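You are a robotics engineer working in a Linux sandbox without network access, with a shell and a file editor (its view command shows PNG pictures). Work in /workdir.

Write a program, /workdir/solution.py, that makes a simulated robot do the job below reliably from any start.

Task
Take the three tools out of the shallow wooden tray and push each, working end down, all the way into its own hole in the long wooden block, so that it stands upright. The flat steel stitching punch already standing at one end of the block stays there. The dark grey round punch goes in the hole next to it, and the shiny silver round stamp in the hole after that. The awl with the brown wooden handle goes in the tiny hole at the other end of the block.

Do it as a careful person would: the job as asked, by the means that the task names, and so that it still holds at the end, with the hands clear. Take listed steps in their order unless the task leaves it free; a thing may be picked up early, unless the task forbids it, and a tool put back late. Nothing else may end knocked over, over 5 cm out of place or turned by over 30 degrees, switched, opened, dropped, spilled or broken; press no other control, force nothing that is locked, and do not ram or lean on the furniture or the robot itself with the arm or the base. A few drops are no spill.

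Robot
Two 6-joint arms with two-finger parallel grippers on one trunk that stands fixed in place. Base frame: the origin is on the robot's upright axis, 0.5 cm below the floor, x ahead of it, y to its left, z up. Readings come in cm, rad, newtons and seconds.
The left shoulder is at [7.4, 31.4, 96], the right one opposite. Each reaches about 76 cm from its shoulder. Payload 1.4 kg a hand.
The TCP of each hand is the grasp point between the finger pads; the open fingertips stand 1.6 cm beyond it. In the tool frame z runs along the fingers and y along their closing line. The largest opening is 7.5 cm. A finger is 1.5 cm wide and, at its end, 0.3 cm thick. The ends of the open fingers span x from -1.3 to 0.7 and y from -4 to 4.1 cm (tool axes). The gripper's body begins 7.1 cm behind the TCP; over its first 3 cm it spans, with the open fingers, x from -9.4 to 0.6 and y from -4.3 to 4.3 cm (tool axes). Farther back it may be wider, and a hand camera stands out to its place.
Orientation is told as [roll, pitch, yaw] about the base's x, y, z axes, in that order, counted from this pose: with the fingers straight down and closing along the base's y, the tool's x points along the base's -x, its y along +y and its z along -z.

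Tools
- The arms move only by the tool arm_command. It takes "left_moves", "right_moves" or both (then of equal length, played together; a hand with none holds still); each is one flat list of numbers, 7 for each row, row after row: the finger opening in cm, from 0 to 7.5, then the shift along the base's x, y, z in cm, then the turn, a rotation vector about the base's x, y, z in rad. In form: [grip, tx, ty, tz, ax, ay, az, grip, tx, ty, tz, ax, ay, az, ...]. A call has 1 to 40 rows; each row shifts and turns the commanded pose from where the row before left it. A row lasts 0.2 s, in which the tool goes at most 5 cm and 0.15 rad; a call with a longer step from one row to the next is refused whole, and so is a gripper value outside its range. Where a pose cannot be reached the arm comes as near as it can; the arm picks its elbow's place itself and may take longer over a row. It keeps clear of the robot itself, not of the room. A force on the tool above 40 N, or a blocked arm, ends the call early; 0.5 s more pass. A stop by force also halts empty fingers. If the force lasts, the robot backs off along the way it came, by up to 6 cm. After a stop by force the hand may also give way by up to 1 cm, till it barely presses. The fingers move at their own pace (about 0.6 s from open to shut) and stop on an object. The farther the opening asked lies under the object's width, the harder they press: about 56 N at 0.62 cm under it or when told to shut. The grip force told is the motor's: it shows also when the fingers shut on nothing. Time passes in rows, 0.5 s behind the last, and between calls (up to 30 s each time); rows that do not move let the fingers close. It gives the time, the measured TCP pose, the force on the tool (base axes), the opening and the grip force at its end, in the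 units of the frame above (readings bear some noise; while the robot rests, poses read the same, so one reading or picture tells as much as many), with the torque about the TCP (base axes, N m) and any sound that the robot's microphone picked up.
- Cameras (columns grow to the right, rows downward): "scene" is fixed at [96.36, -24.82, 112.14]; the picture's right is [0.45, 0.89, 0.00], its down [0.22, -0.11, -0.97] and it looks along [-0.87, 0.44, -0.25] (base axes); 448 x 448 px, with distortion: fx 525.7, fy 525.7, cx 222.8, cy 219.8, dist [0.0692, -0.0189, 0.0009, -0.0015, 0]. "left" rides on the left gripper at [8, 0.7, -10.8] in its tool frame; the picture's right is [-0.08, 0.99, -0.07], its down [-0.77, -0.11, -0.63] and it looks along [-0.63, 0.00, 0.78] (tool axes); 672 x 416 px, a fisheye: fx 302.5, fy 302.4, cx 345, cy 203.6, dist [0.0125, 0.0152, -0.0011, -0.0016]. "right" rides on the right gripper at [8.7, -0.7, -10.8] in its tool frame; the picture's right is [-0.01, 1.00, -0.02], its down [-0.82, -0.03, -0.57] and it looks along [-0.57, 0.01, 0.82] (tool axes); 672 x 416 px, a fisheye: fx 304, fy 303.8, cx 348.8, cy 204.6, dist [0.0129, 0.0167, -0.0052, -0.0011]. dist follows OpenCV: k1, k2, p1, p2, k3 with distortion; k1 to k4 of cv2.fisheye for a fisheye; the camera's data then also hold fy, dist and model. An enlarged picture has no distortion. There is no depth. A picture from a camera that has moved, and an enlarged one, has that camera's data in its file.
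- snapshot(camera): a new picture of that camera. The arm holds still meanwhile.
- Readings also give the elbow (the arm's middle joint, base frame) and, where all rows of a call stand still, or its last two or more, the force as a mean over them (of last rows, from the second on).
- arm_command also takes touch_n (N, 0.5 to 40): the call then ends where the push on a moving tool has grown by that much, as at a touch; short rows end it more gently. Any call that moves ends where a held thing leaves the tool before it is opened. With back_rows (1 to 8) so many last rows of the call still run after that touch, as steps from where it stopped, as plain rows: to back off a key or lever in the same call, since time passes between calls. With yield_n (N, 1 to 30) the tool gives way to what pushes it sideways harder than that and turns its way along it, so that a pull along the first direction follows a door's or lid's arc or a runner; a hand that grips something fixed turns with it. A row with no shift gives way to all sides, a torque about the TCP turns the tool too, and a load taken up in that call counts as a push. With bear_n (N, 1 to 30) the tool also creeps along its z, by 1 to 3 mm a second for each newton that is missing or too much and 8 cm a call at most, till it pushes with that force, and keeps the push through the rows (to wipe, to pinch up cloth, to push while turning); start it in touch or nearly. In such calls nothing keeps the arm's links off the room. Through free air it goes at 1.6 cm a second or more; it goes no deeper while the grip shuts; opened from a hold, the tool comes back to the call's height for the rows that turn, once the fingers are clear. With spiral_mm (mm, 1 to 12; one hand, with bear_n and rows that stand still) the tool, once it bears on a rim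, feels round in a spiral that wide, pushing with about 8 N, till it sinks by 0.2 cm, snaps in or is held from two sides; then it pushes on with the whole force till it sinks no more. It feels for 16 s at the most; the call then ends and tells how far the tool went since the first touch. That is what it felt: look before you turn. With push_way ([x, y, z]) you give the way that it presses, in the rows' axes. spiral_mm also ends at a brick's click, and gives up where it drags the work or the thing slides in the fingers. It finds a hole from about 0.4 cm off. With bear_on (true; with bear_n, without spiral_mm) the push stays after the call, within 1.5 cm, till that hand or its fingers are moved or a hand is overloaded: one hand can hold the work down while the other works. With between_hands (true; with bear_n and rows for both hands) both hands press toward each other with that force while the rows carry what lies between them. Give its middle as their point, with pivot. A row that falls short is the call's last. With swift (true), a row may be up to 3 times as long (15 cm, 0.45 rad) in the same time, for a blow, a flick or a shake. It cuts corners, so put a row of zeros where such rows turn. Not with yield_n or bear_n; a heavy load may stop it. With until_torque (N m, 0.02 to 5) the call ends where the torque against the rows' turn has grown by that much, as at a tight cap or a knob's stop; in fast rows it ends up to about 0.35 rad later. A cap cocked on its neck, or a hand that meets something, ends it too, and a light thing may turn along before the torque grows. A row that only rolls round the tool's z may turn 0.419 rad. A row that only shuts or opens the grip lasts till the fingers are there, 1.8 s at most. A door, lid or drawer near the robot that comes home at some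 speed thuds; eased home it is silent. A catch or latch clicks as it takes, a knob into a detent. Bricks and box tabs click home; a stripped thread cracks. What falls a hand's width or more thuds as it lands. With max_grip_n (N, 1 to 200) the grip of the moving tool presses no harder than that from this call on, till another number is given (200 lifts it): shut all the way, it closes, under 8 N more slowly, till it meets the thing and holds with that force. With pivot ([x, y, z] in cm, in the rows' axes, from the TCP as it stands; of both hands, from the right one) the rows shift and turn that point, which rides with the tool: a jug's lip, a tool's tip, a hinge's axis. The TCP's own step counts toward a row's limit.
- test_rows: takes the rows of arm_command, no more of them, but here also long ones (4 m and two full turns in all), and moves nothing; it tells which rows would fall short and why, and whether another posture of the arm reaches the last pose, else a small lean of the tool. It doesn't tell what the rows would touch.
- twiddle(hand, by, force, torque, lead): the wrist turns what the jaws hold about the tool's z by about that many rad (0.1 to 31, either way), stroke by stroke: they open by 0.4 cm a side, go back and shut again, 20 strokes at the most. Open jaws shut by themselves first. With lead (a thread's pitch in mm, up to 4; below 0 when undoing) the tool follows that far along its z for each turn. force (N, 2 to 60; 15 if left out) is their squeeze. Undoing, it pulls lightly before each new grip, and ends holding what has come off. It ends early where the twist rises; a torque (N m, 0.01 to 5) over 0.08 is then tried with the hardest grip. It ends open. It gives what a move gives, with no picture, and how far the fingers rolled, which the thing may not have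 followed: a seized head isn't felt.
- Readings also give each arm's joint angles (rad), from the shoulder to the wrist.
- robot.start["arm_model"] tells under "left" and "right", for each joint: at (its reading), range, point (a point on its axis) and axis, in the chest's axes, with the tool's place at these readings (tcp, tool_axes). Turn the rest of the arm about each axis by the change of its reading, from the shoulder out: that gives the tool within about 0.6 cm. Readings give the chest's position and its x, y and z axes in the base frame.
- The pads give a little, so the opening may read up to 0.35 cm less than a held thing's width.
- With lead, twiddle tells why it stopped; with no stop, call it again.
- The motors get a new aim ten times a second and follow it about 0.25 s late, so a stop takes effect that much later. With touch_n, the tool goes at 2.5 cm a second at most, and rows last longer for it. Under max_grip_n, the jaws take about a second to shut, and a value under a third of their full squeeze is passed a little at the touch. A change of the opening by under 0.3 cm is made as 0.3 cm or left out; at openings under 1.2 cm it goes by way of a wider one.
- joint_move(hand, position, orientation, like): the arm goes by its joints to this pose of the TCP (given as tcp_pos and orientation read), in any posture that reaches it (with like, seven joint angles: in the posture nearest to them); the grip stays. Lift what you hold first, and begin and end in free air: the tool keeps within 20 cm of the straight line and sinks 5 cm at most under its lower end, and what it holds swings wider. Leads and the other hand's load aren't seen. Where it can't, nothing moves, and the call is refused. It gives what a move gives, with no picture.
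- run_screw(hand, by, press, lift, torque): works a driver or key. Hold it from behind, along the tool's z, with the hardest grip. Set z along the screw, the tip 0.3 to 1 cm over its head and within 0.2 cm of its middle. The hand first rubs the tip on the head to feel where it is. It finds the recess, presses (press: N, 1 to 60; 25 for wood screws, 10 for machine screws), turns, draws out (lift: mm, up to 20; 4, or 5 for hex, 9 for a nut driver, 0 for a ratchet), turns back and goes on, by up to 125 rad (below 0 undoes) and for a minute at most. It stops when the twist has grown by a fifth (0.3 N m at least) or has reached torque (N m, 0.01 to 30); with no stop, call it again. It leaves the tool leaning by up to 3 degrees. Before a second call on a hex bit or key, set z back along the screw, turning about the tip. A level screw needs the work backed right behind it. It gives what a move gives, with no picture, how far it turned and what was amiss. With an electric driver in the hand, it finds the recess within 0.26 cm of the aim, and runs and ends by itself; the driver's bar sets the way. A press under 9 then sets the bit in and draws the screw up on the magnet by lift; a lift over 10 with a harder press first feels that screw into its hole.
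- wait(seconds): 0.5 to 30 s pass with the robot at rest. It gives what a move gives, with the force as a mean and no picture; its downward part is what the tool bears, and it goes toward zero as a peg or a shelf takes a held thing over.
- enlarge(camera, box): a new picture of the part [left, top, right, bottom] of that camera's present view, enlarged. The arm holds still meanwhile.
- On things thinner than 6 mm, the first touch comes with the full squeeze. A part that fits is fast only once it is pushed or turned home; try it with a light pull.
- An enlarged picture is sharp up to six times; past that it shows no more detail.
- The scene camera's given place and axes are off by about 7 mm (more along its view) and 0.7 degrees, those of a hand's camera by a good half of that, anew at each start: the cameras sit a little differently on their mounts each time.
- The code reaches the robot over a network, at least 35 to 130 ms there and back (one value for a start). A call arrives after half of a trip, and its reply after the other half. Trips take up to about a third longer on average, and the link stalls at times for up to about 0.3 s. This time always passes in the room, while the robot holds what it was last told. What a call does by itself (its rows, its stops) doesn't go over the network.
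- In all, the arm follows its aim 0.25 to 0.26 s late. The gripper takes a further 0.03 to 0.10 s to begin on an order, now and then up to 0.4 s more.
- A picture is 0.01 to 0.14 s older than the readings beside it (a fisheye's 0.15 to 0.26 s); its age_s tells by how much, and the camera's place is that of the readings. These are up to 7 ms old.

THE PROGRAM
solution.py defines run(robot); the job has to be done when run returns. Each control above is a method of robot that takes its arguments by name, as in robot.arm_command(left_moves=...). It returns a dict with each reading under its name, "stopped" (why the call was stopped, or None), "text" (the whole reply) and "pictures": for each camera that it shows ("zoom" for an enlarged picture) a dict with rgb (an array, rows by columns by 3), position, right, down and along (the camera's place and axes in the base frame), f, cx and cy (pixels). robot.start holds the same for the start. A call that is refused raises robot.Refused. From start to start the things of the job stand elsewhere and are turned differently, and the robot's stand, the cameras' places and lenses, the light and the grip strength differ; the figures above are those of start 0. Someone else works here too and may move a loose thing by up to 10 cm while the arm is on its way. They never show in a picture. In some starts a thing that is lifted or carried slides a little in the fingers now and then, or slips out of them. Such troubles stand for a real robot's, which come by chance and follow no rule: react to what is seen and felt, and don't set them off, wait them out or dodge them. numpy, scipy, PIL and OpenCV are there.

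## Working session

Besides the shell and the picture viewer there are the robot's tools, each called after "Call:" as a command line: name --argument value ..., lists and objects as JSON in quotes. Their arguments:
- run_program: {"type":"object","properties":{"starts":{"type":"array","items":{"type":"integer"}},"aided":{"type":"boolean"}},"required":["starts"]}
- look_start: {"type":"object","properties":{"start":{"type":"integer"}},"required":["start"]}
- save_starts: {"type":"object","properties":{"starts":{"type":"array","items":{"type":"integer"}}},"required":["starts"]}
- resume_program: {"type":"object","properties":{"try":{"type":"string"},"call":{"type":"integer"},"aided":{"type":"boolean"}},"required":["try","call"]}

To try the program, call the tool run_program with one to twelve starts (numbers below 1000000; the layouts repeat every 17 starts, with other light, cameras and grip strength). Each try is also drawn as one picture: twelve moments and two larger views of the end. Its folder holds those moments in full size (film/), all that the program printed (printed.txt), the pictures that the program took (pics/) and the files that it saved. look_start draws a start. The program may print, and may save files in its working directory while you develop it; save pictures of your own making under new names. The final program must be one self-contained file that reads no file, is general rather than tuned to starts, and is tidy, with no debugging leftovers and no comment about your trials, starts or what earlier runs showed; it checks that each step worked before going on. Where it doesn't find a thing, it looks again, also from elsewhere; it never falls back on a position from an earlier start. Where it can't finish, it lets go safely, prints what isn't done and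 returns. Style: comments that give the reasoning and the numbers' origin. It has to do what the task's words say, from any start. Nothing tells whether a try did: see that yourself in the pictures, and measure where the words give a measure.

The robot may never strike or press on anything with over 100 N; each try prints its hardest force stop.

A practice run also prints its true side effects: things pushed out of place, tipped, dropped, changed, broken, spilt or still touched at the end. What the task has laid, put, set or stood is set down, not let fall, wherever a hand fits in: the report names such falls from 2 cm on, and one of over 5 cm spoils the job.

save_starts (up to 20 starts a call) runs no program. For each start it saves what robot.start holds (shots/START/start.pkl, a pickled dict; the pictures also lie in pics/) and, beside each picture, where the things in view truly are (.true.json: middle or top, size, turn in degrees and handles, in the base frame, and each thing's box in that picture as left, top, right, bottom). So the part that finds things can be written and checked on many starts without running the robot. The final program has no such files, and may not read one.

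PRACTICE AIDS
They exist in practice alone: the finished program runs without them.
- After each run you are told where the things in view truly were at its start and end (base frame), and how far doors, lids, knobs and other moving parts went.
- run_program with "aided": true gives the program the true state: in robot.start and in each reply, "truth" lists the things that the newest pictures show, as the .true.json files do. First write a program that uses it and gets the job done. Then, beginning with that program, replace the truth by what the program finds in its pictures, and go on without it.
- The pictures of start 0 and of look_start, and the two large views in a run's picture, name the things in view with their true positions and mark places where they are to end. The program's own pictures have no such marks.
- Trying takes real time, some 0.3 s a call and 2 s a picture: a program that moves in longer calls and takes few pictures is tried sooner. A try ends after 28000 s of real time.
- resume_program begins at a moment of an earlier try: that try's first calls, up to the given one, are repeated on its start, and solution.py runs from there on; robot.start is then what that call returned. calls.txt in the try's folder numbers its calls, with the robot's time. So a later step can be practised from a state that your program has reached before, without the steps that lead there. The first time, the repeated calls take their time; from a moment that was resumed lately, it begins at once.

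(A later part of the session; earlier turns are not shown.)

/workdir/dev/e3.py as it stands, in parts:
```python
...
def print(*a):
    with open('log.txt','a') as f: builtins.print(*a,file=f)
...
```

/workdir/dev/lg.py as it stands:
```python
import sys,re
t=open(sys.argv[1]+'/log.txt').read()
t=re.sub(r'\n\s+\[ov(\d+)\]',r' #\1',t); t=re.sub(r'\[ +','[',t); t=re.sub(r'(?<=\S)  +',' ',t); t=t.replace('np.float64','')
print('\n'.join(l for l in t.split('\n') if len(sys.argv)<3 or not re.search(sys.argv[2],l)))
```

View /workdir/runs/024_start414/film.png

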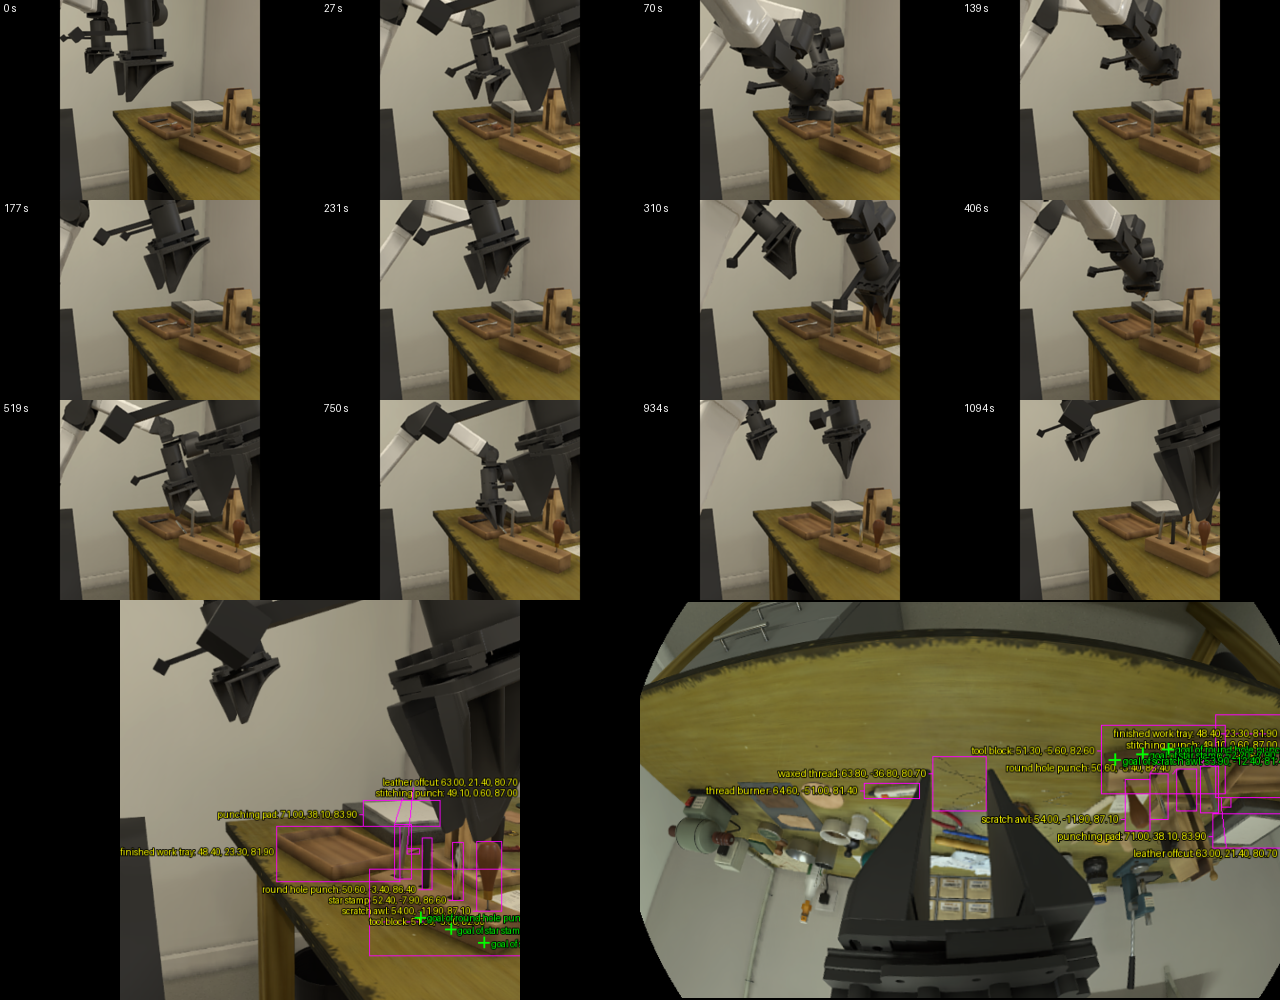

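```bash
cd /workdir && python - <<'E'
import json
for run in ('414','409','411'):
    last={}
    for l in open(f'/workdir/runs/024_start{run}/rec.txt'):
        d=json.loads(l)
        for t in d.get('truth') or []:
            if t['name'] in('tool block','stitching punch','finished work tray'):
                c=t['centre']; o=last.get(t['name'])
                if o and max(abs(a-b) for a,b in zip(c,o[0]))>0.25: print(run,t['name'],'between calls',o[1],d['n'],o[0],'->',c,t.get('tilt'),'left',d['left_tcp_pos'],d['left_orientation'],'right',d['right_tcp_pos'])
                last[t['name']]=(c,d['n'])
E
python dev/lg.py runs/024_start414 'block |sight|pad|steer|observer|insertion' | cut -c1-200 | awk '/DROP/{n++} n>=3' | head -32; echo; python dev/lg.py runs/024_start409 'block |sight|pad|steer|observer|insertion|travel' | cut -c1-200 | awk '/DROP/{n++} n>=3' | head -14
```

```text
414 finished work tray between calls 145 152 [48.4, 23.6, 81.9] -> [48.4, 23.3, 81.9] 0 left [49.98, 14.09, 95.22] [-0.253, 0.478, 1.325] right [39.92, 5.89, 94.27]
414 stitching punch between calls 382 384 [47.9, 3.2, 86.9] -> [49.1, 0.6, 87.0] 9 left [47.88, 4.94, 90.05] [0.029, -0.43, 0.375] right [32.03, -36.31, 104.66]
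414 tool block between calls 382 384 [50.4, -3.5, 82.6] -> [51.3, -5.6, 82.6] 0 left [47.88, 4.94, 90.05] [0.029, -0.43, 0.375] right [32.03, -36.31, 104.66]
409 finished work tray between calls 116 123 [43.5, 20.6, 80.6] -> [43.6, 20.9, 80.6] 0 left [43.89, 14.2, 94.4] [0.006, 0.547, 1.564] right [35.25, 4.66, 95.01]
411 finished work tray between calls 134 141 [51.0, -0.4, 81.3] -> [50.2, -0.1, 81.3] 0 left [50.83, 2.08, 97.95] [-0.653, 0.173, 0.597] right [44.57, -7.4, 99.6]
411 finished work tray between calls 236 247 [50.0, 0.0, 81.3] -> [49.7, 0.0, 81.3] 0 left [32.49, 36.93, 103.81] [-0.056, -0.354, 0.138] right [40.98, -14.23, 104.08]
411 stitching punch between calls 261 266 [51.1, -19.1, 86.3] -> [51.4, -19.0, 86.3] 4 left [32.49, 36.93, 103.8] [-0.056, -0.354, 0.138] right [52.89, -7.95, 84.76]
411 finished work tray between calls 261 266 [49.7, 0.0, 81.3] -> [49.4, 0.3, 81.3] 0 left [32.49, 36.93, 103.8] [-0.056, -0.354, 0.138] right [52.89, -7.95, 84.76]
411 finished work tray between calls 266 271 [49.4, 0.3, 81.3] -> [48.9, 0.1, 81.3] 0 left [32.49, 36.93, 103.8] [-0.056, -0.354, 0.136] right [51.81, -8.07, 85.05]
411 finished work tray between calls 271 276 [48.9, 0.1, 81.3] -> [48.6, 0.5, 81.3] 0 left [32.49, 36.93, 103.8] [-0.056, -0.354, 0.138] right [52.17, -8.73, 86.15]
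411 finished work tray between calls 276 282 [48.6, 0.5, 81.3] -> [48.3, 0.8, 81.3] 0 left [46.22, 14.21, 102.77] [-0.047, -0.27, -0.22] right [50.63, -9.62, 88.42]
DROP [48. 5.91 108.39]
   !! 365 None ['heard: thud, thud']
TROUBLE 367 933.8 the round punch has slipped out of the fingers
  travel right 0 0 11.29 16.19 8.45 12
    lying round punch
  travel right 0 0 16.34 16.32 13.32 13
  travel left 0 0 17.61 15.08 11.75 20
    lying round punch ((0.93), array([54. , 8.2, 82.9])) ((0.82), array([53.2, 8.3, 84.2]))
  grasp left 3.5 (1, 25) 0 0.36
  examine left -75 45 0.28
  travel left 0 0 14.91 5.5 0.83 17
    lying round punch ((1.07), array([54.4, 9.7, 81.8])) ((0.9), array([54.9, 9.1, 80.9]))
  posts [array([3.4, -0. , 0.9]), array([-3.4, 0. , -0.9])] [2.5, 2.5]
  travel left 0 0 5.32 4.81 1.81 5
measure [(0.99), (0.83)] [(1.78), (1.39)] [54.33 9.15 81.28] [-0.3 -0.25 1.35] [0.93 0.37 0.06] [1.65 -0.03 0.29] [(2.37, 0.5), (2.37, 0.48)] #105 #106
  grasp left 3.5 (1, 25) 0 0.38
  posts [array([2. , 4.7, -3.2]), array([1.9, -2.3, -3.7])] [(1.0), (1.0)]
  travel left 0 1 6.27 2.11 0.17 32
measure [(1.02)] [(1.79)] [54.09 9.06 81.52] [0.13 0.02 -0.32] [0.93 0.37 0.03] [0.19 1.81 0.5 ] [(2.25, 0.46), (2.43, 0.45)] #107 #108
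  grasp left 3.5 (1, 25) 0 0.39
glance 0.94 [-0.06 0.38 0.02] [-0.2 -1.24 -0.46] #109
down [-0.09 -0.16 -0.38] [-4.1, 1.1, 2.9]
  take left 0.89 [-1.8, 0.3, 2.2] [2.3, 0.2, 2.1]
  handover [47.24 11.15 98.5 ] [0.48 -0.84 0.26] 0.4 1.97 5 [-0.37 0.43 1.27 0.88 -0.4 0.56] [0.36 0.76 1.2 0.31 0.99 1.02]
  travel left 0 0 -1.2 6.34 0.34 24
  posts [array([2.1, 8.3, -3.9]), array([1.7, 1.3, -3.7])] [2.5, 2.5]
  travel right 0 0 16.37 5.21 2.21 23
measure [(0.91), (0.66)] [(1.7), (1.09)] [49.62 7.61 99.4 ] [0.14 -0.35 0.79] [0.53 -0.83 0.18] [-3.24 3.39 2.31] [] #110 #111
glance 1.17 [0.12 0.2 -0.77] [0.31 0.11 -0.21] #112
  take right 0.92 [4.8, -2.1, 2.5] [-2.3, -0.7, -0.6]
  travel left 0 0 4.42 17.51 1.49 18
  travel left 0 0 17.29 7.14 4.14 15

DROP [43.43 8.04 95.79]
TROUBLE 229 608.9 the round punch has slipped out of the fingers
    lying round punch ((0.9), array([47.7, 2.7, 78.8])) ((0.89), array([49.1, 2.8, 77.2]))
TROUBLE 232 618.9 the round punch lies where no hand can take it
    lying round punch ((0.83), array([48.1, 2.4, 79. ])) ((0.83), array([49.6, 2.9, 77.2]))
TROUBLE 234 621.3 the round punch lies where no hand can take it
    lying round punch ((0.85), array([49.4, 2.8, 77.1])) ((0.84), array([45.5, 2.1, 82. ]))
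TROUBLE 236 623.7 the round punch lies where no hand can take it
    lying round punch ((0.88), array([49.2, 2.8, 77.3])) ((0.83), array([49.4, 3. , 77.1]))
TROUBLE 238 626.1 the round punch lies where no hand can take it
    lying round punch ((0.89), array([47.7, 2.6, 79.1])) ((0.86), array([49.3, 2.9, 77.1]))
TROUBLE 240 628.6 the round punch lies where no hand can take it
    lying round punch ((0.89), array([45.3, 2.2, 81.8])) ((0.87), array([49.5, 2.9, 77. ]))
  grasp right 8.7 (1, 30) 0 0.58
```

```bash
cd /workdir && ls && wc -l src/* && cat dev/build.sh && cat dev/final.py
```

```text
dev
old
pics
runs
shots
solution.py
src
start0
  113 src/a_head.py
  139 src/b_things.py
  431 src/c_vision.py
  240 src/d_arm.py
  712 src/e_job.py
 1635 total
cd /workdir && cat src/[a-y]_*.py dev/rec.py > solution.py && python -c "import ast;ast.parse(open('solution.py').read())" && wc -l solution.py
# builds the final solution.py from src/ without the development lines
import glob,re,ast,sys
t=''.join(open(f).read() for f in sorted(glob.glob('/workdir/src/[a-y]_*.py')))
L=[l for l in t.split('\n') if not (l.rstrip().endswith('# DEV') or re.match(r'\s*(log|show)\(',l))]
t='\n'.join(L); t=re.sub(r'\n+(# -{20,})',r'\n\n\n\1',t).rstrip()+'\n'
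ast.parse(t); open(sys.argv[1],'w').write(t); print(t.count('\n'),'lines')
for i,l in enumerate(t.split('\n')):
    if len(l)>int(sys.argv[2]): print(i+1,len(l),l.strip()[:130])
```

```bash
cd /workdir && sed -n 1,420p src/e_job.py
```

```text
# ----------------------------------------------------------------------- job

def ranked(room, cost):
    """Candidates in order of merit, without those that the arm cannot well reach.
    Room beyond 0.3 rad is of no use; under 0.06 the corrections would not fit in."""
    order = np.argsort(cost - np.minimum(room, 0.3))
    return order[room[order] > 0.06]


SPINS = rot(np.arange(24)[:, None] * [15 * DEG, 0, 0])      # about a tool's own axis
TRAY_FLOOR, TRAY_RIM = 0.6, 3.0                             # over the bench


class Job:
    """What is known of the bench, and the steps. Each step checks its outcome and
    raises Trouble if that is amiss."""

    def __init__(self, robot):
        self.robot = robot  # DEV
        self.arms = self.left, self.right = Arm(robot, "left"), Arm(robot, "right")
        self.left.other, self.right.other = self.right, self.left
        self.bench = 80.0           # a workbench's height, till the block has been seen
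        self.block = None
        self.links = {}             # the block's pose as each arm last saw it
        self.standing = set()
        self.hint = None            # where to begin looking for a tool
        self.tray = None            # where the first tool lay
        self.bed = None             # the pose from which the present tool was first lifted
        self.mirages = []           # where it seemed to lie, but a closer look found nothing
        self.setbacks = 0

    def varied(self, costs):
        """Costs that differ after each setback, so that a step is not tried twice in
        just the same way, against the same background."""
        noise = np.random.default_rng(self.setbacks).random(np.shape(costs))
        return costs + 0.03 * min(self.setbacks, 4) * noise

    # ---------------------------------------------------------- getting about

    def gap_to_block(self, some):
        """The distance of some balls from the block and what stands in it, up to 8.5 cm high."""
        if self.block is None:
            return np.inf
        local = placed(inverse(self.block), some[:, :3])
        boxes = [(-UP * Block.SIZE / 2, Block.SIZE / 2), (Block.PLACES[3] + 4 * UP, np.array([1.2, 1, 4]))]
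        boxes += [(Block.PLACES[tool.hole] + 4 * UP, np.array([.5, .5, 3]) + tool.radii.max())
                  for tool in self.standing]
        return min((np.linalg.norm(np.maximum(np.abs(local - middle) - half, 0), axis=1) - some[:, 3]).min()
                   for middle, half in boxes)

    def gap_to_things(self, some):
        """As above, and from the height of the tray's rim, wherever the tray is, and from
        the robot's own stand, which reaches 14 cm ahead and 90 cm up."""
        x, _, z, radii = some.T
        gaps = np.minimum(z - self.bench - TRAY_RIM, np.maximum(x - 14, z - 90)) - radii
        return min(self.gap_to_block(some), gaps.min())

    def route(self, arm, goal):
        """Joint angles for a swing to a pose, if need be by a detour that keeps clear of everything."""
        fixed = arm.other.balls()

        def clearance(pose):
            own = arm.balls(pose)
            return min(self.gap_to_things(own), gap_between(own, fixed))

        def spare(pose):
            """Near either end it may be as tight as it is there; else 3 cm are wanted."""
            near = [gap - 0.3 + 0.2 * np.linalg.norm(pose[0] - place) for gap, place in ends]
            return clearance(pose) - min(3.0, *near)

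        ends = [(clearance(pose), pose[0]) for pose in (arm.pose, goal)]
        side = 10 * np.sign(arm.base[1])    # detours lead up, to the arm's own side, or back
        detours = [None, (0, 0, 7), (0, side, 2), (-8, 0, 4), (0, side, 9), (0, 0, 13), (-8, side, 4)]
        best = (-np.inf, None)
        for out, back in sorted(itertools.product(range(len(detours)), repeat=2), key=sum):
            vias = [shifted(pose, detours[i]) for pose, i in ((arm.pose, out), (goal, back)) if i]
            if all(arm.room(via) > 0.03 for via in vias):
                stops = [arm.pose, *vias, goal]
                path = np.vstack([arm.arc(a, b) for a, b in zip(stops, stops[1:])])
                best = max(best, (min(spare(arm.pose_at(q)) for q in path), path), key=first)
                if best[0] >= 0:
                    break
        log('  travel', arm.name, out, back, ends[0][0], ends[1][0], best[0], len(best[1]))
        return best[1] if min(best[0], ends[1][0]) > -1 else None       # the balls are that generous

    def travel(self, arm, goal):
        """Go to a pose. If the other hand is idle, it makes room for the work there."""
        if gap_between(arm.balls(goal), arm.other.balls()) < 12 and not arm.other.tool:
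            self.rest(arm.other)
        path = self.route(arm, goal)
        if path is None:
            raise Trouble(f"the {arm.name} arm has no clear way")
        arm.follow(path)

    def rest(self, arm):
        """Out of the other arm's way, high over the bench on its own side."""
        self.travel(arm, arm.viewpoint(np.array([45, 1.2 * arm.base[1], self.bench]), 0, 52 * DEG, 39))

    # -------------------------------------------------------------- searching

    def calibrate(self, arm):
        """The camera sits some mm off its given place; the fingertips show by how much."""
        self.rest(arm)
        for _ in range(3):
            view = arm.look(placed(arm.pose, [[0, -4.5, 0], [0, 4.5, 0]]), 1.3)
            fingers = Fingers(arm.gap)
            seen = max((fit(fingers, pose, [(view, SAME, None)], tilt=1e-4)
                        for pose in seek(view, fingers, arm.pose, None, 1.3, 0, 1.3)),
                       key=lambda pose: view.support(fingers, pose))
            log('calibrate', view.support(fingers, seen), -placed(inverse(arm.pose), seen[0]))
            if view.support(fingers, seen) > 0.45:
                arm.mount_error = -placed(inverse(arm.pose), seen[0])
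                return
            arm.straight(shifted(arm.pose, [0, -arm.base[1] / 5, 0]))      # to another background

    def lookout(self, arm, spot, dip):
        """A pose from which this arm looks down on the spot about so steeply, if it can.
        A held tool covers the middle of the picture, so then the hand aims beside the
        spot, and a little beyond it to keep the tool over the bench."""
        fixed = arm.other.balls()
        aims = [spot + (x, -11 * np.sign(arm.base[1]), 0) for x in (5, 0)] if arm.tool else [spot]
        for bearing, less, aim in itertools.product((0, -20, 20, -40, 40, -60, 60), (0, 6, 12), aims):
            pose = arm.viewpoint(aim, bearing * DEG, (dip - less) * DEG, 37)
            if arm.room(pose) > 0.08:
                own = arm.balls(pose)
                if self.gap_to_things(own) > 3 and not (arm.other.tool and gap_between(own, fixed) < 4):
                    return pose
        return None

    def views_around(self, hint, dips=(68, 50)):
        """Views of the bench within the arms' reach, those near the hint first. A steep
        one sees behind the tray's wall and the block. A hand that holds a tool does the
        looking if it can, as it is the one that has to get there. With the fingers down,
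        the hands reach about 60 cm ahead and 50 cm to either side."""
        hint = np.clip(hint[:2], (40, -45), (58, 45))
        steps = sorted(itertools.product((0, -9, 9), 13 * np.arange(-7, 8), dips),
                       key=lambda step: 2.5 * abs(step[0]) + abs(step[1] - 1) + 15 * dips.index(step[2]))
        for *step, dip in steps:
            spot = np.r_[hint + step, self.bench]
            if not (38 < spot[0] < 60 and abs(spot[1]) < 50):
                continue
            for arm in sorted(self.arms, key=lambda arm: (not arm.tool, abs(spot[1] + 8 - arm.base[1]))):
                pose = self.lookout(arm, spot, dip)
                if pose:
                    arm.opening = 0.0 if arm.tool else 7.5
                    self.travel(arm, pose)
                    yield arm, arm.look(spot, 17), spot
                    break

    def note_block(self, arm, seen):
        """The block's top is level. If it seems not to be, the hand is turned against
        its reading by as much, and that is taken out."""
        self.block = turned_about(seen, arm.pose[0], turn_between(seen[1][:, 2], UP))
        self.bench = self.block[0][2] - Block.SIZE[2]

    def block_views(self, dips=(68, 50)):
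        """Those of the views around it that show the block, with its pose in each."""
        ahead = np.array([48, -13])     # the middle of the right arm's field of work
        angles = np.arange(0, 360, 2.5) * DEG
        for arm, view, spot in self.views_around(self.block[0] if self.block else ahead, dips):
            support, seen = find_block(view, spot + Block.SIZE * UP, np.array([16, 13]), angles)
            log('block?', spot, support, seen[0], seen[1][:, 2])
            if support > 0.68:          # more than two of the three holes could give
                self.note_block(arm, seen)
                yield view, seen
        raise Hopeless("the block is nowhere to be seen")

    def search_tool(self, tool):
        """The rough pose of a lying tool."""
        ahead = np.array([48, 13])      # the middle of the left arm's field of work
        for _, view, spot in self.views_around(ahead if self.hint is None else self.hint):
            middle = spot + (TRAY_FLOOR + tool.radii.max()) * UP
            pose = find_lying(view, tool, middle, np.array([15, 14]), 0.11, self.block)
            if pose and sum(np.linalg.norm(tool.middle(pose) - place) < 3 for place in self.mirages) < 3:
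                return pose
        raise Hopeless(f"the {tool.name} is nowhere to be seen")

    def measure(self, arm, tool, guesses, post, reach):
        """Locate a tool near the best of some guesses, from two views 7 cm apart across
        it: on either side of `post` if there is room. The hand does not turn between
        them, and comes to both from the same side, for the joints have half a
        centimetre of play. Tells the merit and the pose."""
        held, fixed = bool(arm.other.tool), arm.other.balls()

        def ease(pose):
            """The room around a pose in cm, up to what is enough; a link is 25 cm long."""
            own = arm.balls(pose)
            to_other = gap_between(own, fixed) - 2 if held else np.inf
            return min(2.5, 25 * arm.room(pose), self.gap_to_things(own), to_other)

        away = unit(compose(post, arm.mount)[0] - tool.middle(guesses[0]))
        aside = unit(np.cross(away, guesses[0][1][:, 0]))
        offsets = sorted(itertools.product((0, 1, 2, 3.5, 5), (0, 2, 4)), key=sum)
        rows = [[shifted(post, side * (middle + y) * aside + back * away) for y in (4.7, 3.5, -3.5)]
                for middle, back in offsets for side in (-1, 1)]
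        run_up, *places = max(rows, key=lambda row: min(map(ease, row)))
        log('  posts', [placed(inverse(post), p[0]).round(1) for p in places], [round(ease(p), 1) for p in places])
        arm.opening, sights = 7.5, []
        self.travel(arm, run_up)
        for place in places:
            arm.straight(place)
            sights.append((arm.look(tool.ends(guesses[0]), max(reach, 2.5)), SAME, None))
        found = []
        for index, guess in enumerate(guesses):
            # In the tray its size is trusted less, since the wall may hide an end.
            score, pose = survey(tool, guess, sights, reach, 1.1 if held else 0.6)
            fits = [(view, tool, match(tool, pose, view, None, 1.2, 0)) for view, _, _ in sights]
            # A held tool has been examined before, and a finger may hide its working end.
            rank = score + np.mean([pointing(*one) for one in fits]) - 0.2 * held * index
            found.append((rank, score, pose, fits))
        _, score, pose, fits = max(found, key=first)
        log('measure', [round(w[1], 2) for w in found], [round(w[0], 2) for w in found], tool.at(pose, 5), (tool.at(pose, 5) - tool.at(guesses[0], 5)) @ arm.pose[1], pose[1][:, 0], turn_between(guesses[0][1][:, 0], pose[1][:, 0]) @ arm.pose[1] / DEG, [(looks_like(*one), looks_like.last)[1] for one in fits if not held])
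        for v, _, _ in sights: show(v, (tool, pose, None))  # DEV
        if score < 0.5 or not (held or any(looks_like(*one) for one in fits)):
            raise Trouble(f"the {tool.name} is not where it was expected")
        return score, pose

    def glance(self, arm, tool, pose):
        """Follow a measured tool with one more view, as the hand comes nearer. Its
        distance matters only in the air: in the tray the fingers feel the floor."""
        reach, doubt = (2.0, 1.0) if arm.other.tool else (0.9, 0.2)
        sights = [(arm.look(tool.ends(pose), reach + 1), SAME, None)]
        guess = pose  # DEV
        score, pose = survey(tool, pose, sights, reach, doubt)
        log('glance', score, (tool.at(pose, 5) - tool.at(guess, 5)) @ arm.pose[1], turn_between(guess[1][:, 0], pose[1][:, 0]) @ arm.pose[1] / DEG)
        show(sights[0][0], (tool, pose, None))
        if score < 0.42:
            raise Trouble(f"the {tool.name} is no longer where it was seen")
        return pose

    # ---------------------------------------------------------------- picking

    def plan_grasp(self, tool, pose, routes, stay=False):
        """The first of these (arm, station) pairs that can take a lying tool, with the
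        hand's pose; with `stay`, turned as little as can be from its present one. The
        fingertips aim a little below what the tool lies on."""
        floor = (tool.at(pose, tool.stations)[:, 2] - tool.radii).min()
        # The hand leans to the nearer end, to leave the other to the other hand: more so
        # with the camera on that side (sign 1), since its body is then over the far end.
        leans = [(-1, lean, abs(lean - 5)) for lean in range(-25, 21, 5)]
        leans += [(1, lean, abs(lean - 25) + 10) for lean in range(5, 36, 5)]
        for arm, station in routes:
            way = heading(azimuth(pose[1][:, 0] * (station - tool.length / 2)))
            below = min(tool.at(pose, station)[2] - floor + 0.3, 1.5)
            poses, costs = [], []
            for (sign, lean, cost), roll in itertools.product(leans, range(-15, 16, 5)):
                axes = rot(roll * DEG * way) @ rot(lean * DEG * np.cross(UP, way)) @ frame(sign * way, -UP)
                corners = np.array([(.55, 0, 1.6), (-.55, 0, 1.6)]) @ axes.T
                depth = (corners[:, 2].min() + below) / axes[2, 2]
                poses.append((tool.at(pose, station) - depth * axes[:, 2], axes))
                costs.append(0.004 * (cost + 3 * abs(roll)) + stay * np.linalg.norm(axes - arm.pose[1]))
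            stack = stacked(poses)
            room = np.minimum(arm.room(stack), arm.room(backed(stack, [0, 0, -7])))
            for i in ranked(room, self.varied(costs)):
                own = arm.balls(poses[i], 2 * tool.radius(station) + 1.5)
                # Only the fingers, whose balls are the small ones, may come below the tray's rim.
                if self.gap_to_things(own[own[:, 3] > 1]) > 0.5 and self.gap_to_block(own) > 0.3:
                    log('  grasp', arm.name, station, leans[i // 7][:2], 5 * (i % 7) - 15, arm.room(poses[i]))
                    return arm, station, poses[i]
        raise Trouble(f"the {tool.name} lies where no hand can take it")

    def plan_look(self, arms, tool, pose):
        """The first of these arms that can look at a lying tool from close by, with the hand's
        pose. Broadside is best: seen along its length, it may have an end behind the tray's wall."""
        options = list(itertools.product(np.arange(-120, 121, 15) * DEG, range(45, 86, 10)))
        costs = [0.25 * abs(heading(bearing) @ pose[1][:, 0]) + 0.002 * abs(dip - 68)
                 for bearing, dip in options]
        for arm in arms:
            posts = [arm.viewpoint(tool.middle(pose), bearing, dip * DEG, 24) for bearing, dip in options]
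            for i in ranked(arm.room(stacked(posts)), self.varied(costs)):
                if self.gap_to_things(arm.balls(posts[i], 7.5)) > 2:
                    log('  examine', arm.name, round(options[i][0] / DEG), options[i][1], arm.room(posts[i]))
                    return arm, posts[i]
        raise Trouble(f"no hand gets a close look at the {tool.name}")

    def examine(self, arm, tool, pose):
        """Make sure of a tool that was seen from afar, and of which end is which."""
        self.hint = tool.middle(pose)
        self.mirages.append(self.hint)
        arm, post = self.plan_look((arm, arm.other), tool, pose)
        arm.opening = 7.5
        self.travel(arm, post)
        pose = find_lying(arm.look(self.hint, 10), tool, self.hint, 6, 0.08, self.block)
        if not pose:
            raise Trouble(f"the {tool.name} is no longer where it was seen")
        post = shifted(post, tool.middle(pose) - self.hint)
        score, pose = self.measure(arm, tool, [pose, tool.reversed(pose)], post, 1.5)
        if score < 0.7 or abs(pose[1][2, 0]) > 0.6:
            raise Trouble(f"what looked like the {tool.name} lying there is something else")
        self.mirages.pop()
        return pose

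    def pick(self, tool):
        """Lift a tool so that it gets to a hand that reaches its hole: by one hand-over
        if it can be, else by two."""
        placers = [arm for arm in (self.right, self.left) if self.slants(arm, tool)]
        if not placers:
            raise Hopeless(f"the hole for the {tool.name} is out of reach")
        routes = [(arm.other, tool.front_grip) for arm in placers]
        routes += [(arm, tool.rear_grip) for arm in placers]
        pose = self.search_tool(tool)
        pose = self.examine(self.plan_grasp(tool, pose, routes)[0], tool, pose)
        self.hint = tool.middle(pose)
        self.tray = self.hint if self.tray is None else self.tray
        # The readings' errors change with the posture, so measure again in that of the grasp.
        arm, station, grasp = self.plan_grasp(tool, pose, routes)
        pose = self.measure(arm, tool, [pose], backed(grasp, [0, 0, -6]), 2.5)[1]
        grasp = self.plan_grasp(tool, pose, [(arm, station)], stay=True)[2]
        self.lift(arm, tool, pose, station, compose(inverse(pose), grasp))

    def lift(self, arm, tool, pose, station, hand):
        """Take a measured tool with the hand in this pose in the tool's frame. The fingers
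        may ride up over it, or land on the tray's rim; so further tries go deeper, open
        less, and keep one finger or the other close to the tool."""
        for spare, aside, deeper in ((1.4, 0, 0), (1.0, 0, 0.6), (0.8, 0.35, 0.6), (0.8, -0.35, 0.6)):
            arm.opening = 2 * tool.radius(station + 0.7) + spare
            arm.exit = backed(compose(pose, hand), [0, 0, -7])
            arm.straight(backed(compose(pose, hand), [0, aside, -3.5]))
            pose = self.glance(arm, tool, pose)
            grasp = backed(compose(pose, hand), [0, aside, 0])
            arm.straight(backed(grasp, [0, 0, deeper]), 0.8, pressing=True)
            log('down', (arm.pose[0] - grasp[0]) @ grasp[1], self.robot.last[arm.name + '_wrist_force'])
            if arm.pose[0][2] - grasp[0][2] < 1.5 and arm.take(tool, pose, station):
                self.bed = self.bed or pose
                return arm.leave()
        raise Trouble(f"the fingers do not get hold of the {tool.name}")

    def lay_down(self, arm):
        """Put the held tool back where it lay, or else in front of the block: working
        end first, and as near to level as the hand allows."""
        self.rest(arm.other)
        tool, along = arm.tool, self.block[1][:, 0]
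        front = self.block[0] - 6.5 * heading(self.facing()) + (tool.radii.max() - Block.SIZE[2]) * UP
        beds = [self.bed] if self.bed else []
        beds += [(front + (aside - tool.length / 2) * along, frame(along, UP)) for aside in (0, -7, 7)]
        for dip, bed in itertools.product((0, 8, 16, 24, 32), beds + [tool.reversed(bed) for bed in beds]):
            tip, axes = turned_about(bed, bed[0], dip * DEG * np.cross(bed[1][:, 0], UP))
            poses = [compose((tip, axes @ spin), inverse(arm.held)) for spin in SPINS]
            for i in ranked(arm.room(stacked(poses)), np.array([5 * pose[1][2, 2] for pose in poses]))[:1]:
                own, above = arm.balls(poses[i]), shifted(poses[i], 6 * UP)
                if (self.gap_to_things(own[own[:, 3] > 1.5]) > -1 and self.gap_to_block(own) > 1
                        and arm.room(above) > 0 and self.route(arm, above) is not None):
                    log('  lay down', dip, bed[0])
                    self.travel(arm, above)
                    arm.exit = arm.pose
                    arm.straight(shifted(poses[i], -0.5 * UP), 0.8, pressing=True)
                    arm.release(tool)
                    return arm.leave()
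        raise Hopeless(f"there is no place to lay the {tool.name} down")

    # ----------------------------------------------------------- handing over

    def hands_apart(self, giver, taken, opening):
        """The gap between the hands for each spin of the giver (rows) and of the taker
        (columns) round the tool, with 0.6 cm added to their bodies for the arms' errors."""
        own, hand = giver.hand_balls(giver.gap + 2), giver.other.hand_balls(opening)
        own = balls(placed(inverse(giver.held), own[:, :3]), own[:, 3] + 0.6 * (own[:, 3] > 1))
        radii = hand[:, 3] + 0.6 * (hand[:, 3] > 1)
        near, far = (placed(inverse(taken), hand[:, :3] + back) for back in (0, STAND_OFF))
        gaps = np.array([min(gap_between(own, balls(near @ spin.T, radii)),
                             gap_between(own, balls(far @ spin.T, radii)) - 1) for spin in SPINS])
        spins = np.arange(len(SPINS))
        return gaps[spins - spins[:, None]]

    def plan_handover(self, giver, taken, opening):
        """Poses of both hands in which the taker gets the tool in the pose `taken`: low over
        the bench, with room in all joints, short ways, and the hands well apart."""
        taker, tool = giver.other, giver.tool
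        apart = self.hands_apart(giver, taken, opening)
        # They meet over the strip of the bench that holds the tray: tall things stand behind it.
        spot = np.array([self.tray[0], np.clip(giver.pose[0][1], -5, 12), self.bench])
        poses, costs = [], []
        for *offset, bearing, dip in itertools.product(
                (0, -4), (0, -6, 6), (15, 18, 22), range(0, 360, 15), (-15, 0, 15, 30)):
            way = np.cos(dip * DEG) * heading(bearing * DEG) - np.sin(dip * DEG) * UP
            poses.append((spot + offset + way * tool.length / 2, frame(-way, UP)))
            costs.append(0.005 * np.abs(offset) @ [1, 0.5, 1])
        tips, axes = stacked(poses)
        stack = np.repeat(tips[:, None], len(SPINS), 1), axes[:, None] @ SPINS
        gives, takes = compose(stack, inverse(giver.held)), compose(stack, inverse(taken))
        rooms = [np.minimum(arm.room(hands), arm.room(backed(hands, back)))
                 for arm, hands, back in ((giver, gives, [0, 0, -5]), (taker, takes, STAND_OFF))]
        ways = [0.02 * np.abs(arm.joints(hands) - arm.joints(arm.pose)).sum(-1)
                for arm, hands in ((giver, gives), (taker, takes))]
        room = np.where(apart > 0.4, np.minimum(rooms[0][:, :, None], rooms[1][:, None]), 0)
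        cost = (self.varied(costs)[:, None, None] + ways[0][:, :, None] + ways[1][:, None]
                - 0.15 * np.minimum(apart, 1.8))
        for i, g, t in zip(*np.unravel_index(ranked(room.ravel(), cost.ravel())[:3000], room.shape)):
            give, take = (gives[0][i, g], gives[1][i, g]), (takes[0][i, t], takes[1][i, t])
            one = giver.balls(give)
            two = np.vstack([taker.balls(pose, opening) for pose in (take, backed(take, STAND_OFF))])
            forearm, bulky = one[one[:, 3] > 4], two[two[:, 3] > 3]
            if self.gap_to_things(np.vstack([one, two])) > 3.5 and gap_between(forearm, bulky) > 3:
                log('  handover', tips[i], axes[i][:, 0], room[i, g, t], apart[g, t], (t - g) % 24, giver.joints(give), taker.joints(take))
                return give, take
        return None

    def measure_offered(self, taker, post):
        """The pose of the tool that the other hand holds out. The two arms' readings may
        be some cm apart; then a finger hides it in one view, so measure again."""
        giver, tool = taker.other, taker.other.tool
        offered = compose(giver.pose, giver.held)
        pose = self.measure(taker, tool, [offered, tool.reversed(offered)], post, 5.5)[1]
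        agree = pose[1][:, 0] @ offered[1][:, 0]
        if agree < 0:
            raise Trouble(f"the {tool.name} seems to be held the wrong way round")
        aside = (tool.middle(pose) - tool.middle(offered)) @ post[1][:, 1]
        if abs(aside) > 1.8 or agree < np.cos(13 * DEG):
            pose = self.measure(taker, tool, [pose], backed(post, [0, aside, 0]), 3)[1]
        return pose

    def hand_over(self, giver):
        """Pass a tool that is held at the front into the grip for its hole; pass any
        other into a grip at the front, from which it can come back."""
        taker, tool = giver.other, giver.tool
        # In these slants the rear end points away from the hand, free for the other one.
        station, slants = tool.front_grip, np.array([220, 200, 240, 330, 310]) * DEG
        if giver.station() < (tool.front_grip + tool.rear_grip) / 2:
            station, slants = tool.rear_grip, self.slants(taker, tool)
        opening = 2 * tool.radius(station) + 2.6
```

```bash
cd /workdir && sed -n 420,712p src/e_job.py
```

```text
        opening = 2 * tool.radius(station) + 2.6
        plans = ((slant, self.plan_handover(giver, in_hand(station, slant), opening)) for slant in slants)
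        slant, plan = next((pair for pair in plans if pair[1]), (None, None))
        if not plan:
            self.lay_down(giver)
            raise Trouble(f"the hands cannot pass the {tool.name} as it was held")
        give, take = plan
        self.travel(giver, give)
        pose = self.measure_offered(taker, backed(take, 1.2 * STAND_OFF))
        taker.opening = opening
        for share in (0.5, 0.0):        # half way for another look, then round the tool
            axes = rot(turn_between(compose(take, in_hand(station, slant))[1][:, 0], pose[1][:, 0])) @ take[1]
            take = tool.at(pose, station) - axes @ PAD, axes
            if taker.room(take) < 0.01:
                raise Trouble(f"the {tool.name} is held out beyond the {taker.name} hand's reach")
            taker.exit = backed(take, STAND_OFF)
            taker.straight(backed(take, share * STAND_OFF), 1.2)
            if share:
                near = self.glance(taker, tool, pose)
                shift = tool.at(near, station) - tool.at(pose, station)
                if np.linalg.norm(shift) > 1.5 + 0.3 * giver.failures:
                    raise Trouble(f"two looks at the {tool.name} do not agree")
                # The nearer look is the better one, except for the distance of a thin shaft.
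                pose = near if tool is AWL else shifted(near, -across(shift, axes[:, 1]) / 2)
        # A round handle that is not held by its widest part would squirt out: be strict at first.
        if not taker.take(tool, pose, station, 0.21 + 0.04 * giver.failures):
            raise Trouble(f"the {taker.name} hand got no firm hold of the {tool.name}")
        taker.exit, giver.exit = None, backed(giver.pose, [0, 0, -5])
        giver.release(tool)
        giver.leave()

    # -------------------------------------------------------------- inserting

    def upright(self, tool, height, bearing):
        """The tool's pose with its working end so high over its hole."""
        hole = placed(self.block, Block.PLACES[tool.hole])
        return hole + height * UP, frame(UP, heading(bearing + np.pi / 2))

    def facing(self):
        """The bearing in which the robot looks across the block."""
        side = self.block[1][:, 1]
        return azimuth(side if side[0] > 0 else -side)

    def plan_insertion(self, arm, tool, held):
        """The merit and the bearing of the best way to put in a tool held so, if any.
        The hand comes across the block, so that its body stays off the other tools."""
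        turns = np.arange(-60, 61, 5) * DEG
        low, high = ([compose(self.upright(tool, height, self.facing() + turn), inverse(centred(held)))
                      for turn in turns] for height in (-Block.DEPTH - 0.5, 6))
        room, cost = np.minimum(arm.room(stacked(low)), arm.room(stacked(high))), 0.12 * np.abs(turns)
        body = arm.hand_balls(2 * tool.radius(tool.rear_grip))
        for i in ranked(room, cost):
            if self.gap_to_things(balls(placed(low[i], body[:, :3]), body[:, 3])) > 0.2:
                return min(room[i], 0.3) - cost[i], self.facing() + turns[i]
        return None

    def slants(self, arm, tool):
        """The slants in which this arm can hold a tool to put it in, the best first. At 55
        degrees its camera sees the tool from the side, and the holes below it."""
        plans = {slant: self.plan_insertion(arm, tool, in_hand(tool.rear_grip, slant))
                 for slant in np.arange(35, 61, 5) * DEG}
        return sorted(filter(plans.get, plans),
                      key=lambda slant: 0.25 * abs(slant - 55 * DEG) - plans[slant][0])

    def post_observer(self, arm, target, bearing):
        """Bring the free hand's camera to look at the target from some 50 degrees
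        beside the other's: far enough off for that hand to move."""
        side = -np.sign(arm.base[1])
        options = list(itertools.product(range(30, 91, 5), range(20, 46, 5), range(24, 53, 4)))
        poses = [arm.viewpoint(target, bearing + side * turn * DEG, dip * DEG, far)
                 for turn, dip, far in options]
        costs = [0.012 * (abs(turn - 50) + abs(dip - 30) + far) for turn, dip, far in options]
        fixed = arm.other.balls()
        for i in ranked(arm.room(stacked(poses)), self.varied(costs)):
            own = arm.balls(poses[i], 7.5)
            if self.gap_to_things(own) > 3 and gap_between(own, fixed) > 8:
                log('  observer', options[i])
                arm.opening = 7.5
                return self.travel(arm, poses[i])
        raise Trouble("the free hand finds no place to watch from")

    def sight(self, placer, tool, reach):
        """A tool's pose over or in its hole, in the block's frame, from both hands'
        cameras. Each picture shows the holes too, so the arms' errors drop out."""
        hole, views = Block.PLACES[tool.hole], {}
        for arm in (placer, placer.other):
            # The first picture takes in all four holes, lest one be taken for the next.
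            around, spread, count = (self.links[arm], 2, 3) if arm in self.links else (self.block, 6, 4)
            views[arm] = arm.look(placed(around, [*Block.PLACES[:count], hole + 10 * UP]), spread)
            angles = azimuth(around[1][:, 0]) + np.arange(-12, 13, 2) * DEG
            support, self.links[arm] = find_block(views[arm], around[0], 1.5 * spread, angles)
            log('    block', arm.name, support, self.links[arm][0] - around[0])
            if support < 0.62:
                show(views[arm], (BLOCK, self.links[arm], Block.EXACT))
                raise Trouble("the block is no longer where it was seen")
            self.note_block(placer, self.links[placer])
        if placer.tool:
            pose = compose(inverse(self.links[placer]), compose(placer.pose, placer.held))
            # The very tip is always left out, or the dark hole behind it would pass for it.
            hidden, slide = (0.3 - pose[0][2], 0.0) if pose[0][2] < -0.5 else (0.01, reach)
        else:       # somewhere between home and the block's top
            pose, hidden, slide = (hole - 2 * UP, frame(UP, heading(0))), Block.DEPTH + 0.3, 2.5
        # The block hides the sunk part; a finger hides the rear from the other hand.
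        sights = [(view, self.links[arm], (hidden, placer.station() - 1.5 if arm.other.tool else tool.length))
                  for arm, view in views.items()]
        guess = pose  # DEV
        pose = locate(tool, pose, sights, reach, slide)
        pose = fit(tool, pose, sights, 0.05, 0.01, (1.5, 1, 1))
        log('sight', pose[0] - hole, pose[1][:, 0], [round(v.support(tool, compose(l, pose), p), 2) for v, l, p in sights], 'moved', pose[0] - guess[0], truly(self.robot, tool))
        for v, l, p in sights: show(v, (tool, compose(l, pose), p), (BLOCK, l, Block.EXACT))  # DEV
        if min(backing(tool, pose, [one]) for one in sights) < 0.4:
            raise Trouble(f"the {tool.name} is not to be seen at its hole")
        if placer.tool:
            held = compose(inverse(placer.pose), compose(self.links[placer], pose))
            log('    pad', placed(inverse(held), PAD))
            if np.linalg.norm(placed(inverse(held), PAD)[1:]) > 1.5:
                raise Trouble(f"what looked like the {tool.name} is not between the fingers")
            placer.held = held
        return pose

    def steered(self, arm, pose, height, axis=UP):
        """The hand's pose that brings the tool from this pose in the block's frame
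        upright over or into its hole."""
        hand = compose(inverse(self.links[arm]), arm.pose)
        goal = turned_about(hand, pose[0], turn_between(pose[1][:, 0], axis))
        shift = goal[0] - hand[0] + Block.PLACES[arm.tool.hole] + height * UP - pose[0]
        return arm.pose[0] + self.block[1] @ shift, self.links[arm][1] @ goal[1]

    def enter(self, arm):
        """Bring the working end into its hole, and tell the tool's pose.

        The joints have up to 0.5 cm of play, the stamp 0.13 cm in its hole. So each
        correction goes round by the same point above and beside its goal: the play is
        then taken up as it was before, and as it will be on the way down."""
        tool = arm.tool
        for tries in range(14):
            pose = self.sight(arm, tool, 1.2 if tries else 2.2)
            *aside, height = pose[0] - Block.PLACES[tool.hole]
            if height < -0.35 and np.hypot(*aside) < 0.8:
                return pose
            if np.hypot(*aside) > 4:
                raise Trouble(f"the {tool.name} is far from its hole")
            if 0.15 < height < 1.2 and np.abs(aside).max() < 0.1 + 0.01 * tries:
                log('  steer', -1)
                arm.straight(shifted(arm.pose, -(height + 1.2) * UP), 0.5, pressing=True)
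            else:
                log('  steer', 1)
                goal = self.steered(arm, pose, 0.6)
                above, arm.exit = shifted(backed(goal, [0, 1, 0]), 1.6 * UP), shifted(goal, 3.5 * UP)
                arm.follow(np.vstack([arm.line(arm.pose, above, 0.8), arm.line(above, goal, 0.5)]))
        raise Trouble(f"the {tool.name} does not go into its hole")

    def push_home(self, arm):
        """The others stand on their flat ends, but the awl cannot balance on its point: let
        go dead upright, it would swing across all the play of its hole. So it is rested
        against the hole's far side, which takes about 2 degrees."""
        pose = self.enter(arm)
        axis = UP + (arm.tool is AWL) * 2 * DEG * heading(self.facing()) @ self.block[1]
        for beyond in (0.8, 1.6, 2.6):      # pushes of about 6, 13 and 20 N
            arm.straight(self.steered(arm, pose, -Block.DEPTH - beyond, axis), 0.5, pressing=True)
            log('  steer', -4, self.robot.last[arm.name + '_wrist_force'])
            pose = self.sight(arm, arm.tool, 1.2)
            if is_home(arm.tool, pose):
                return arm.straight(arm.pose)       # ease off, or the hand springs as it opens
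        raise Trouble(f"the {arm.tool.name} does not go all the way in")

    def insert(self, arm):
        """Put the held tool into its hole, let go, and look whether it stands there."""
        tool = arm.tool
        self.rest(arm.other)
        next(self.block_views())        # it may have been moved meanwhile
        plan = self.plan_insertion(arm, tool, arm.held)
        if not plan:
            raise Trouble("the block has been moved out of this hand's reach")
        log('  insertion', arm.name, plan[0], (plan[1] - self.facing()) / DEG, arm.station())
        self.travel(arm, compose(self.upright(tool, 3.5, plan[1]), inverse(centred(arm.held))))
        self.post_observer(arm.other, self.upright(tool, 3, 0)[0], plan[1])
        self.links, self.hint = {}, self.upright(tool, 0, 0)[0]
        try:
            self.push_home(arm)
        except Slipped as slip:     # it may well have slipped into the hole
            print(slip)
        grasp, arm.exit = arm.pose, shifted(backed(arm.pose, [0, 0, -3]), 3 * UP)
        arm.release(tool)
        arm.leave()
        pose = self.sight(arm, tool, 2.2)
        if is_home(tool, pose):
            return self.standing.add(tool)
        # It stands, but not as it should: take it again.
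        pose, arm.exit = compose(self.links[arm], pose), shifted(arm.pose, UP)
        arm.straight((tool.at(pose, tool.rear_grip) - grasp[1] @ PAD, grasp[1]), 0.8)
        if arm.take(tool, pose, tool.rear_grip):
            arm.exit = shifted(arm.pose, 6 * UP)
        raise Trouble(f"the {tool.name} was not home in its hole")

    def inspect(self):
        """Forget those tools that none of three views shows standing in their holes."""
        unseen = set(self.standing)
        for view, link in itertools.islice(self.block_views((45,)), 3 if unseen else 0):
            for tool in list(unseen):
                sights = [(view, link, (Block.DEPTH + 0.3, tool.length))]
                pose = Block.PLACES[tool.hole] - Block.DEPTH * UP, frame(UP, heading(0))
                pose = locate(tool, pose, sights, 1.5, 1.0)
                log('  inspect', tool.name, backing(tool, pose, sights), pose[0] - Block.PLACES[tool.hole], pose[1][:, 0])
                show(view, (tool, compose(link, pose), sights[0][2]))
                if backing(tool, pose, sights) > 0.5:
                    unseen.remove(tool)
            if not unseen:
                break
        self.standing -= unseen

    # ------------------------------------------------------------- all of it

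    def step(self, tool):
        """The next step for a tool, by where it is now."""
        for arm in sorted(self.arms, key=lambda arm: bool(arm.tool)):
            arm.leave()
        holder = next((arm for arm in self.arms if arm.tool), None)
        if not self.block:
            next(self.block_views())
        elif not holder:
            self.pick(tool)
        elif holder.failures > 3:       # another grip may do better
            self.lay_down(holder)
        elif (holder.station() > holder.tool.rear_grip - 2
              and self.plan_insertion(holder, holder.tool, holder.held)):
            self.insert(holder)
        else:
            self.hand_over(holder)

    def stand(self, tool):
        """Bring one tool into its hole, going on from wherever a step went wrong."""
        self.setbacks, self.hint, self.bed, self.mirages = 0, self.tray, None, []
        while tool not in self.standing and self.setbacks < 12:
            try:
                self.step(tool)
            except (Trouble, ValueError) as trouble:    # the latter from a view with no outline to fit
                print(trouble)
                log('TROUBLE', self.robot.n, self.robot.last['time_s'], trouble)
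                self.setbacks += 1
                for arm in self.arms:
                    arm.failures += 1
                if isinstance(trouble, Slipped):
                    self.hint = trouble.place
                if isinstance(trouble, Hopeless):
                    break
        self.let_go()

    def let_go(self):
        """Get the hands out of any tight place, and lay down what they still hold."""
        for _ in range(3):
            try:
                for arm in sorted(self.arms, key=lambda arm: bool(arm.tool)):
                    arm.leave()
                    if arm.tool:
                        self.lay_down(arm)
                return
            except Trouble as trouble:
                print(trouble)

    def do(self):
        """Stand all three tools, with a second round for any that the last look misses."""
        for arm in self.arms:
            self.calibrate(arm)
        for _ in range(2):
            for tool in TOOLS:      # the awl first, as its blade may lie across the others
                log('=====', tool.name, self.robot.last['time_s'])
                self.stand(tool)
            self.inspect()
            if len(self.standing) == len(TOOLS):
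                break
        for arm in self.arms:
            self.rest(arm)


def is_home(tool, pose):
    """Whether a tool in this pose in the block's frame stands on the bottom of its hole."""
    *aside, height = pose[0] - Block.PLACES[tool.hole]
    return np.abs(aside).max() < 0.8 and height < 0.3 - Block.DEPTH and pose[1][2, 0] > np.cos(12 * DEG)


def run(robot):
    """Do the job, and print what of it is left undone."""
    robot = Rec(robot)  # DEV
    job = Job(robot)
    try:
        job.do()
    except (Trouble, ValueError) as trouble:
        print(trouble)
    for tool in TOOLS:
        if tool not in job.standing:
            print(f"Not done: the {tool.name} is not in its hole.")
    log('END', robot.last['time_s'], [t.name for t in job.standing])
```

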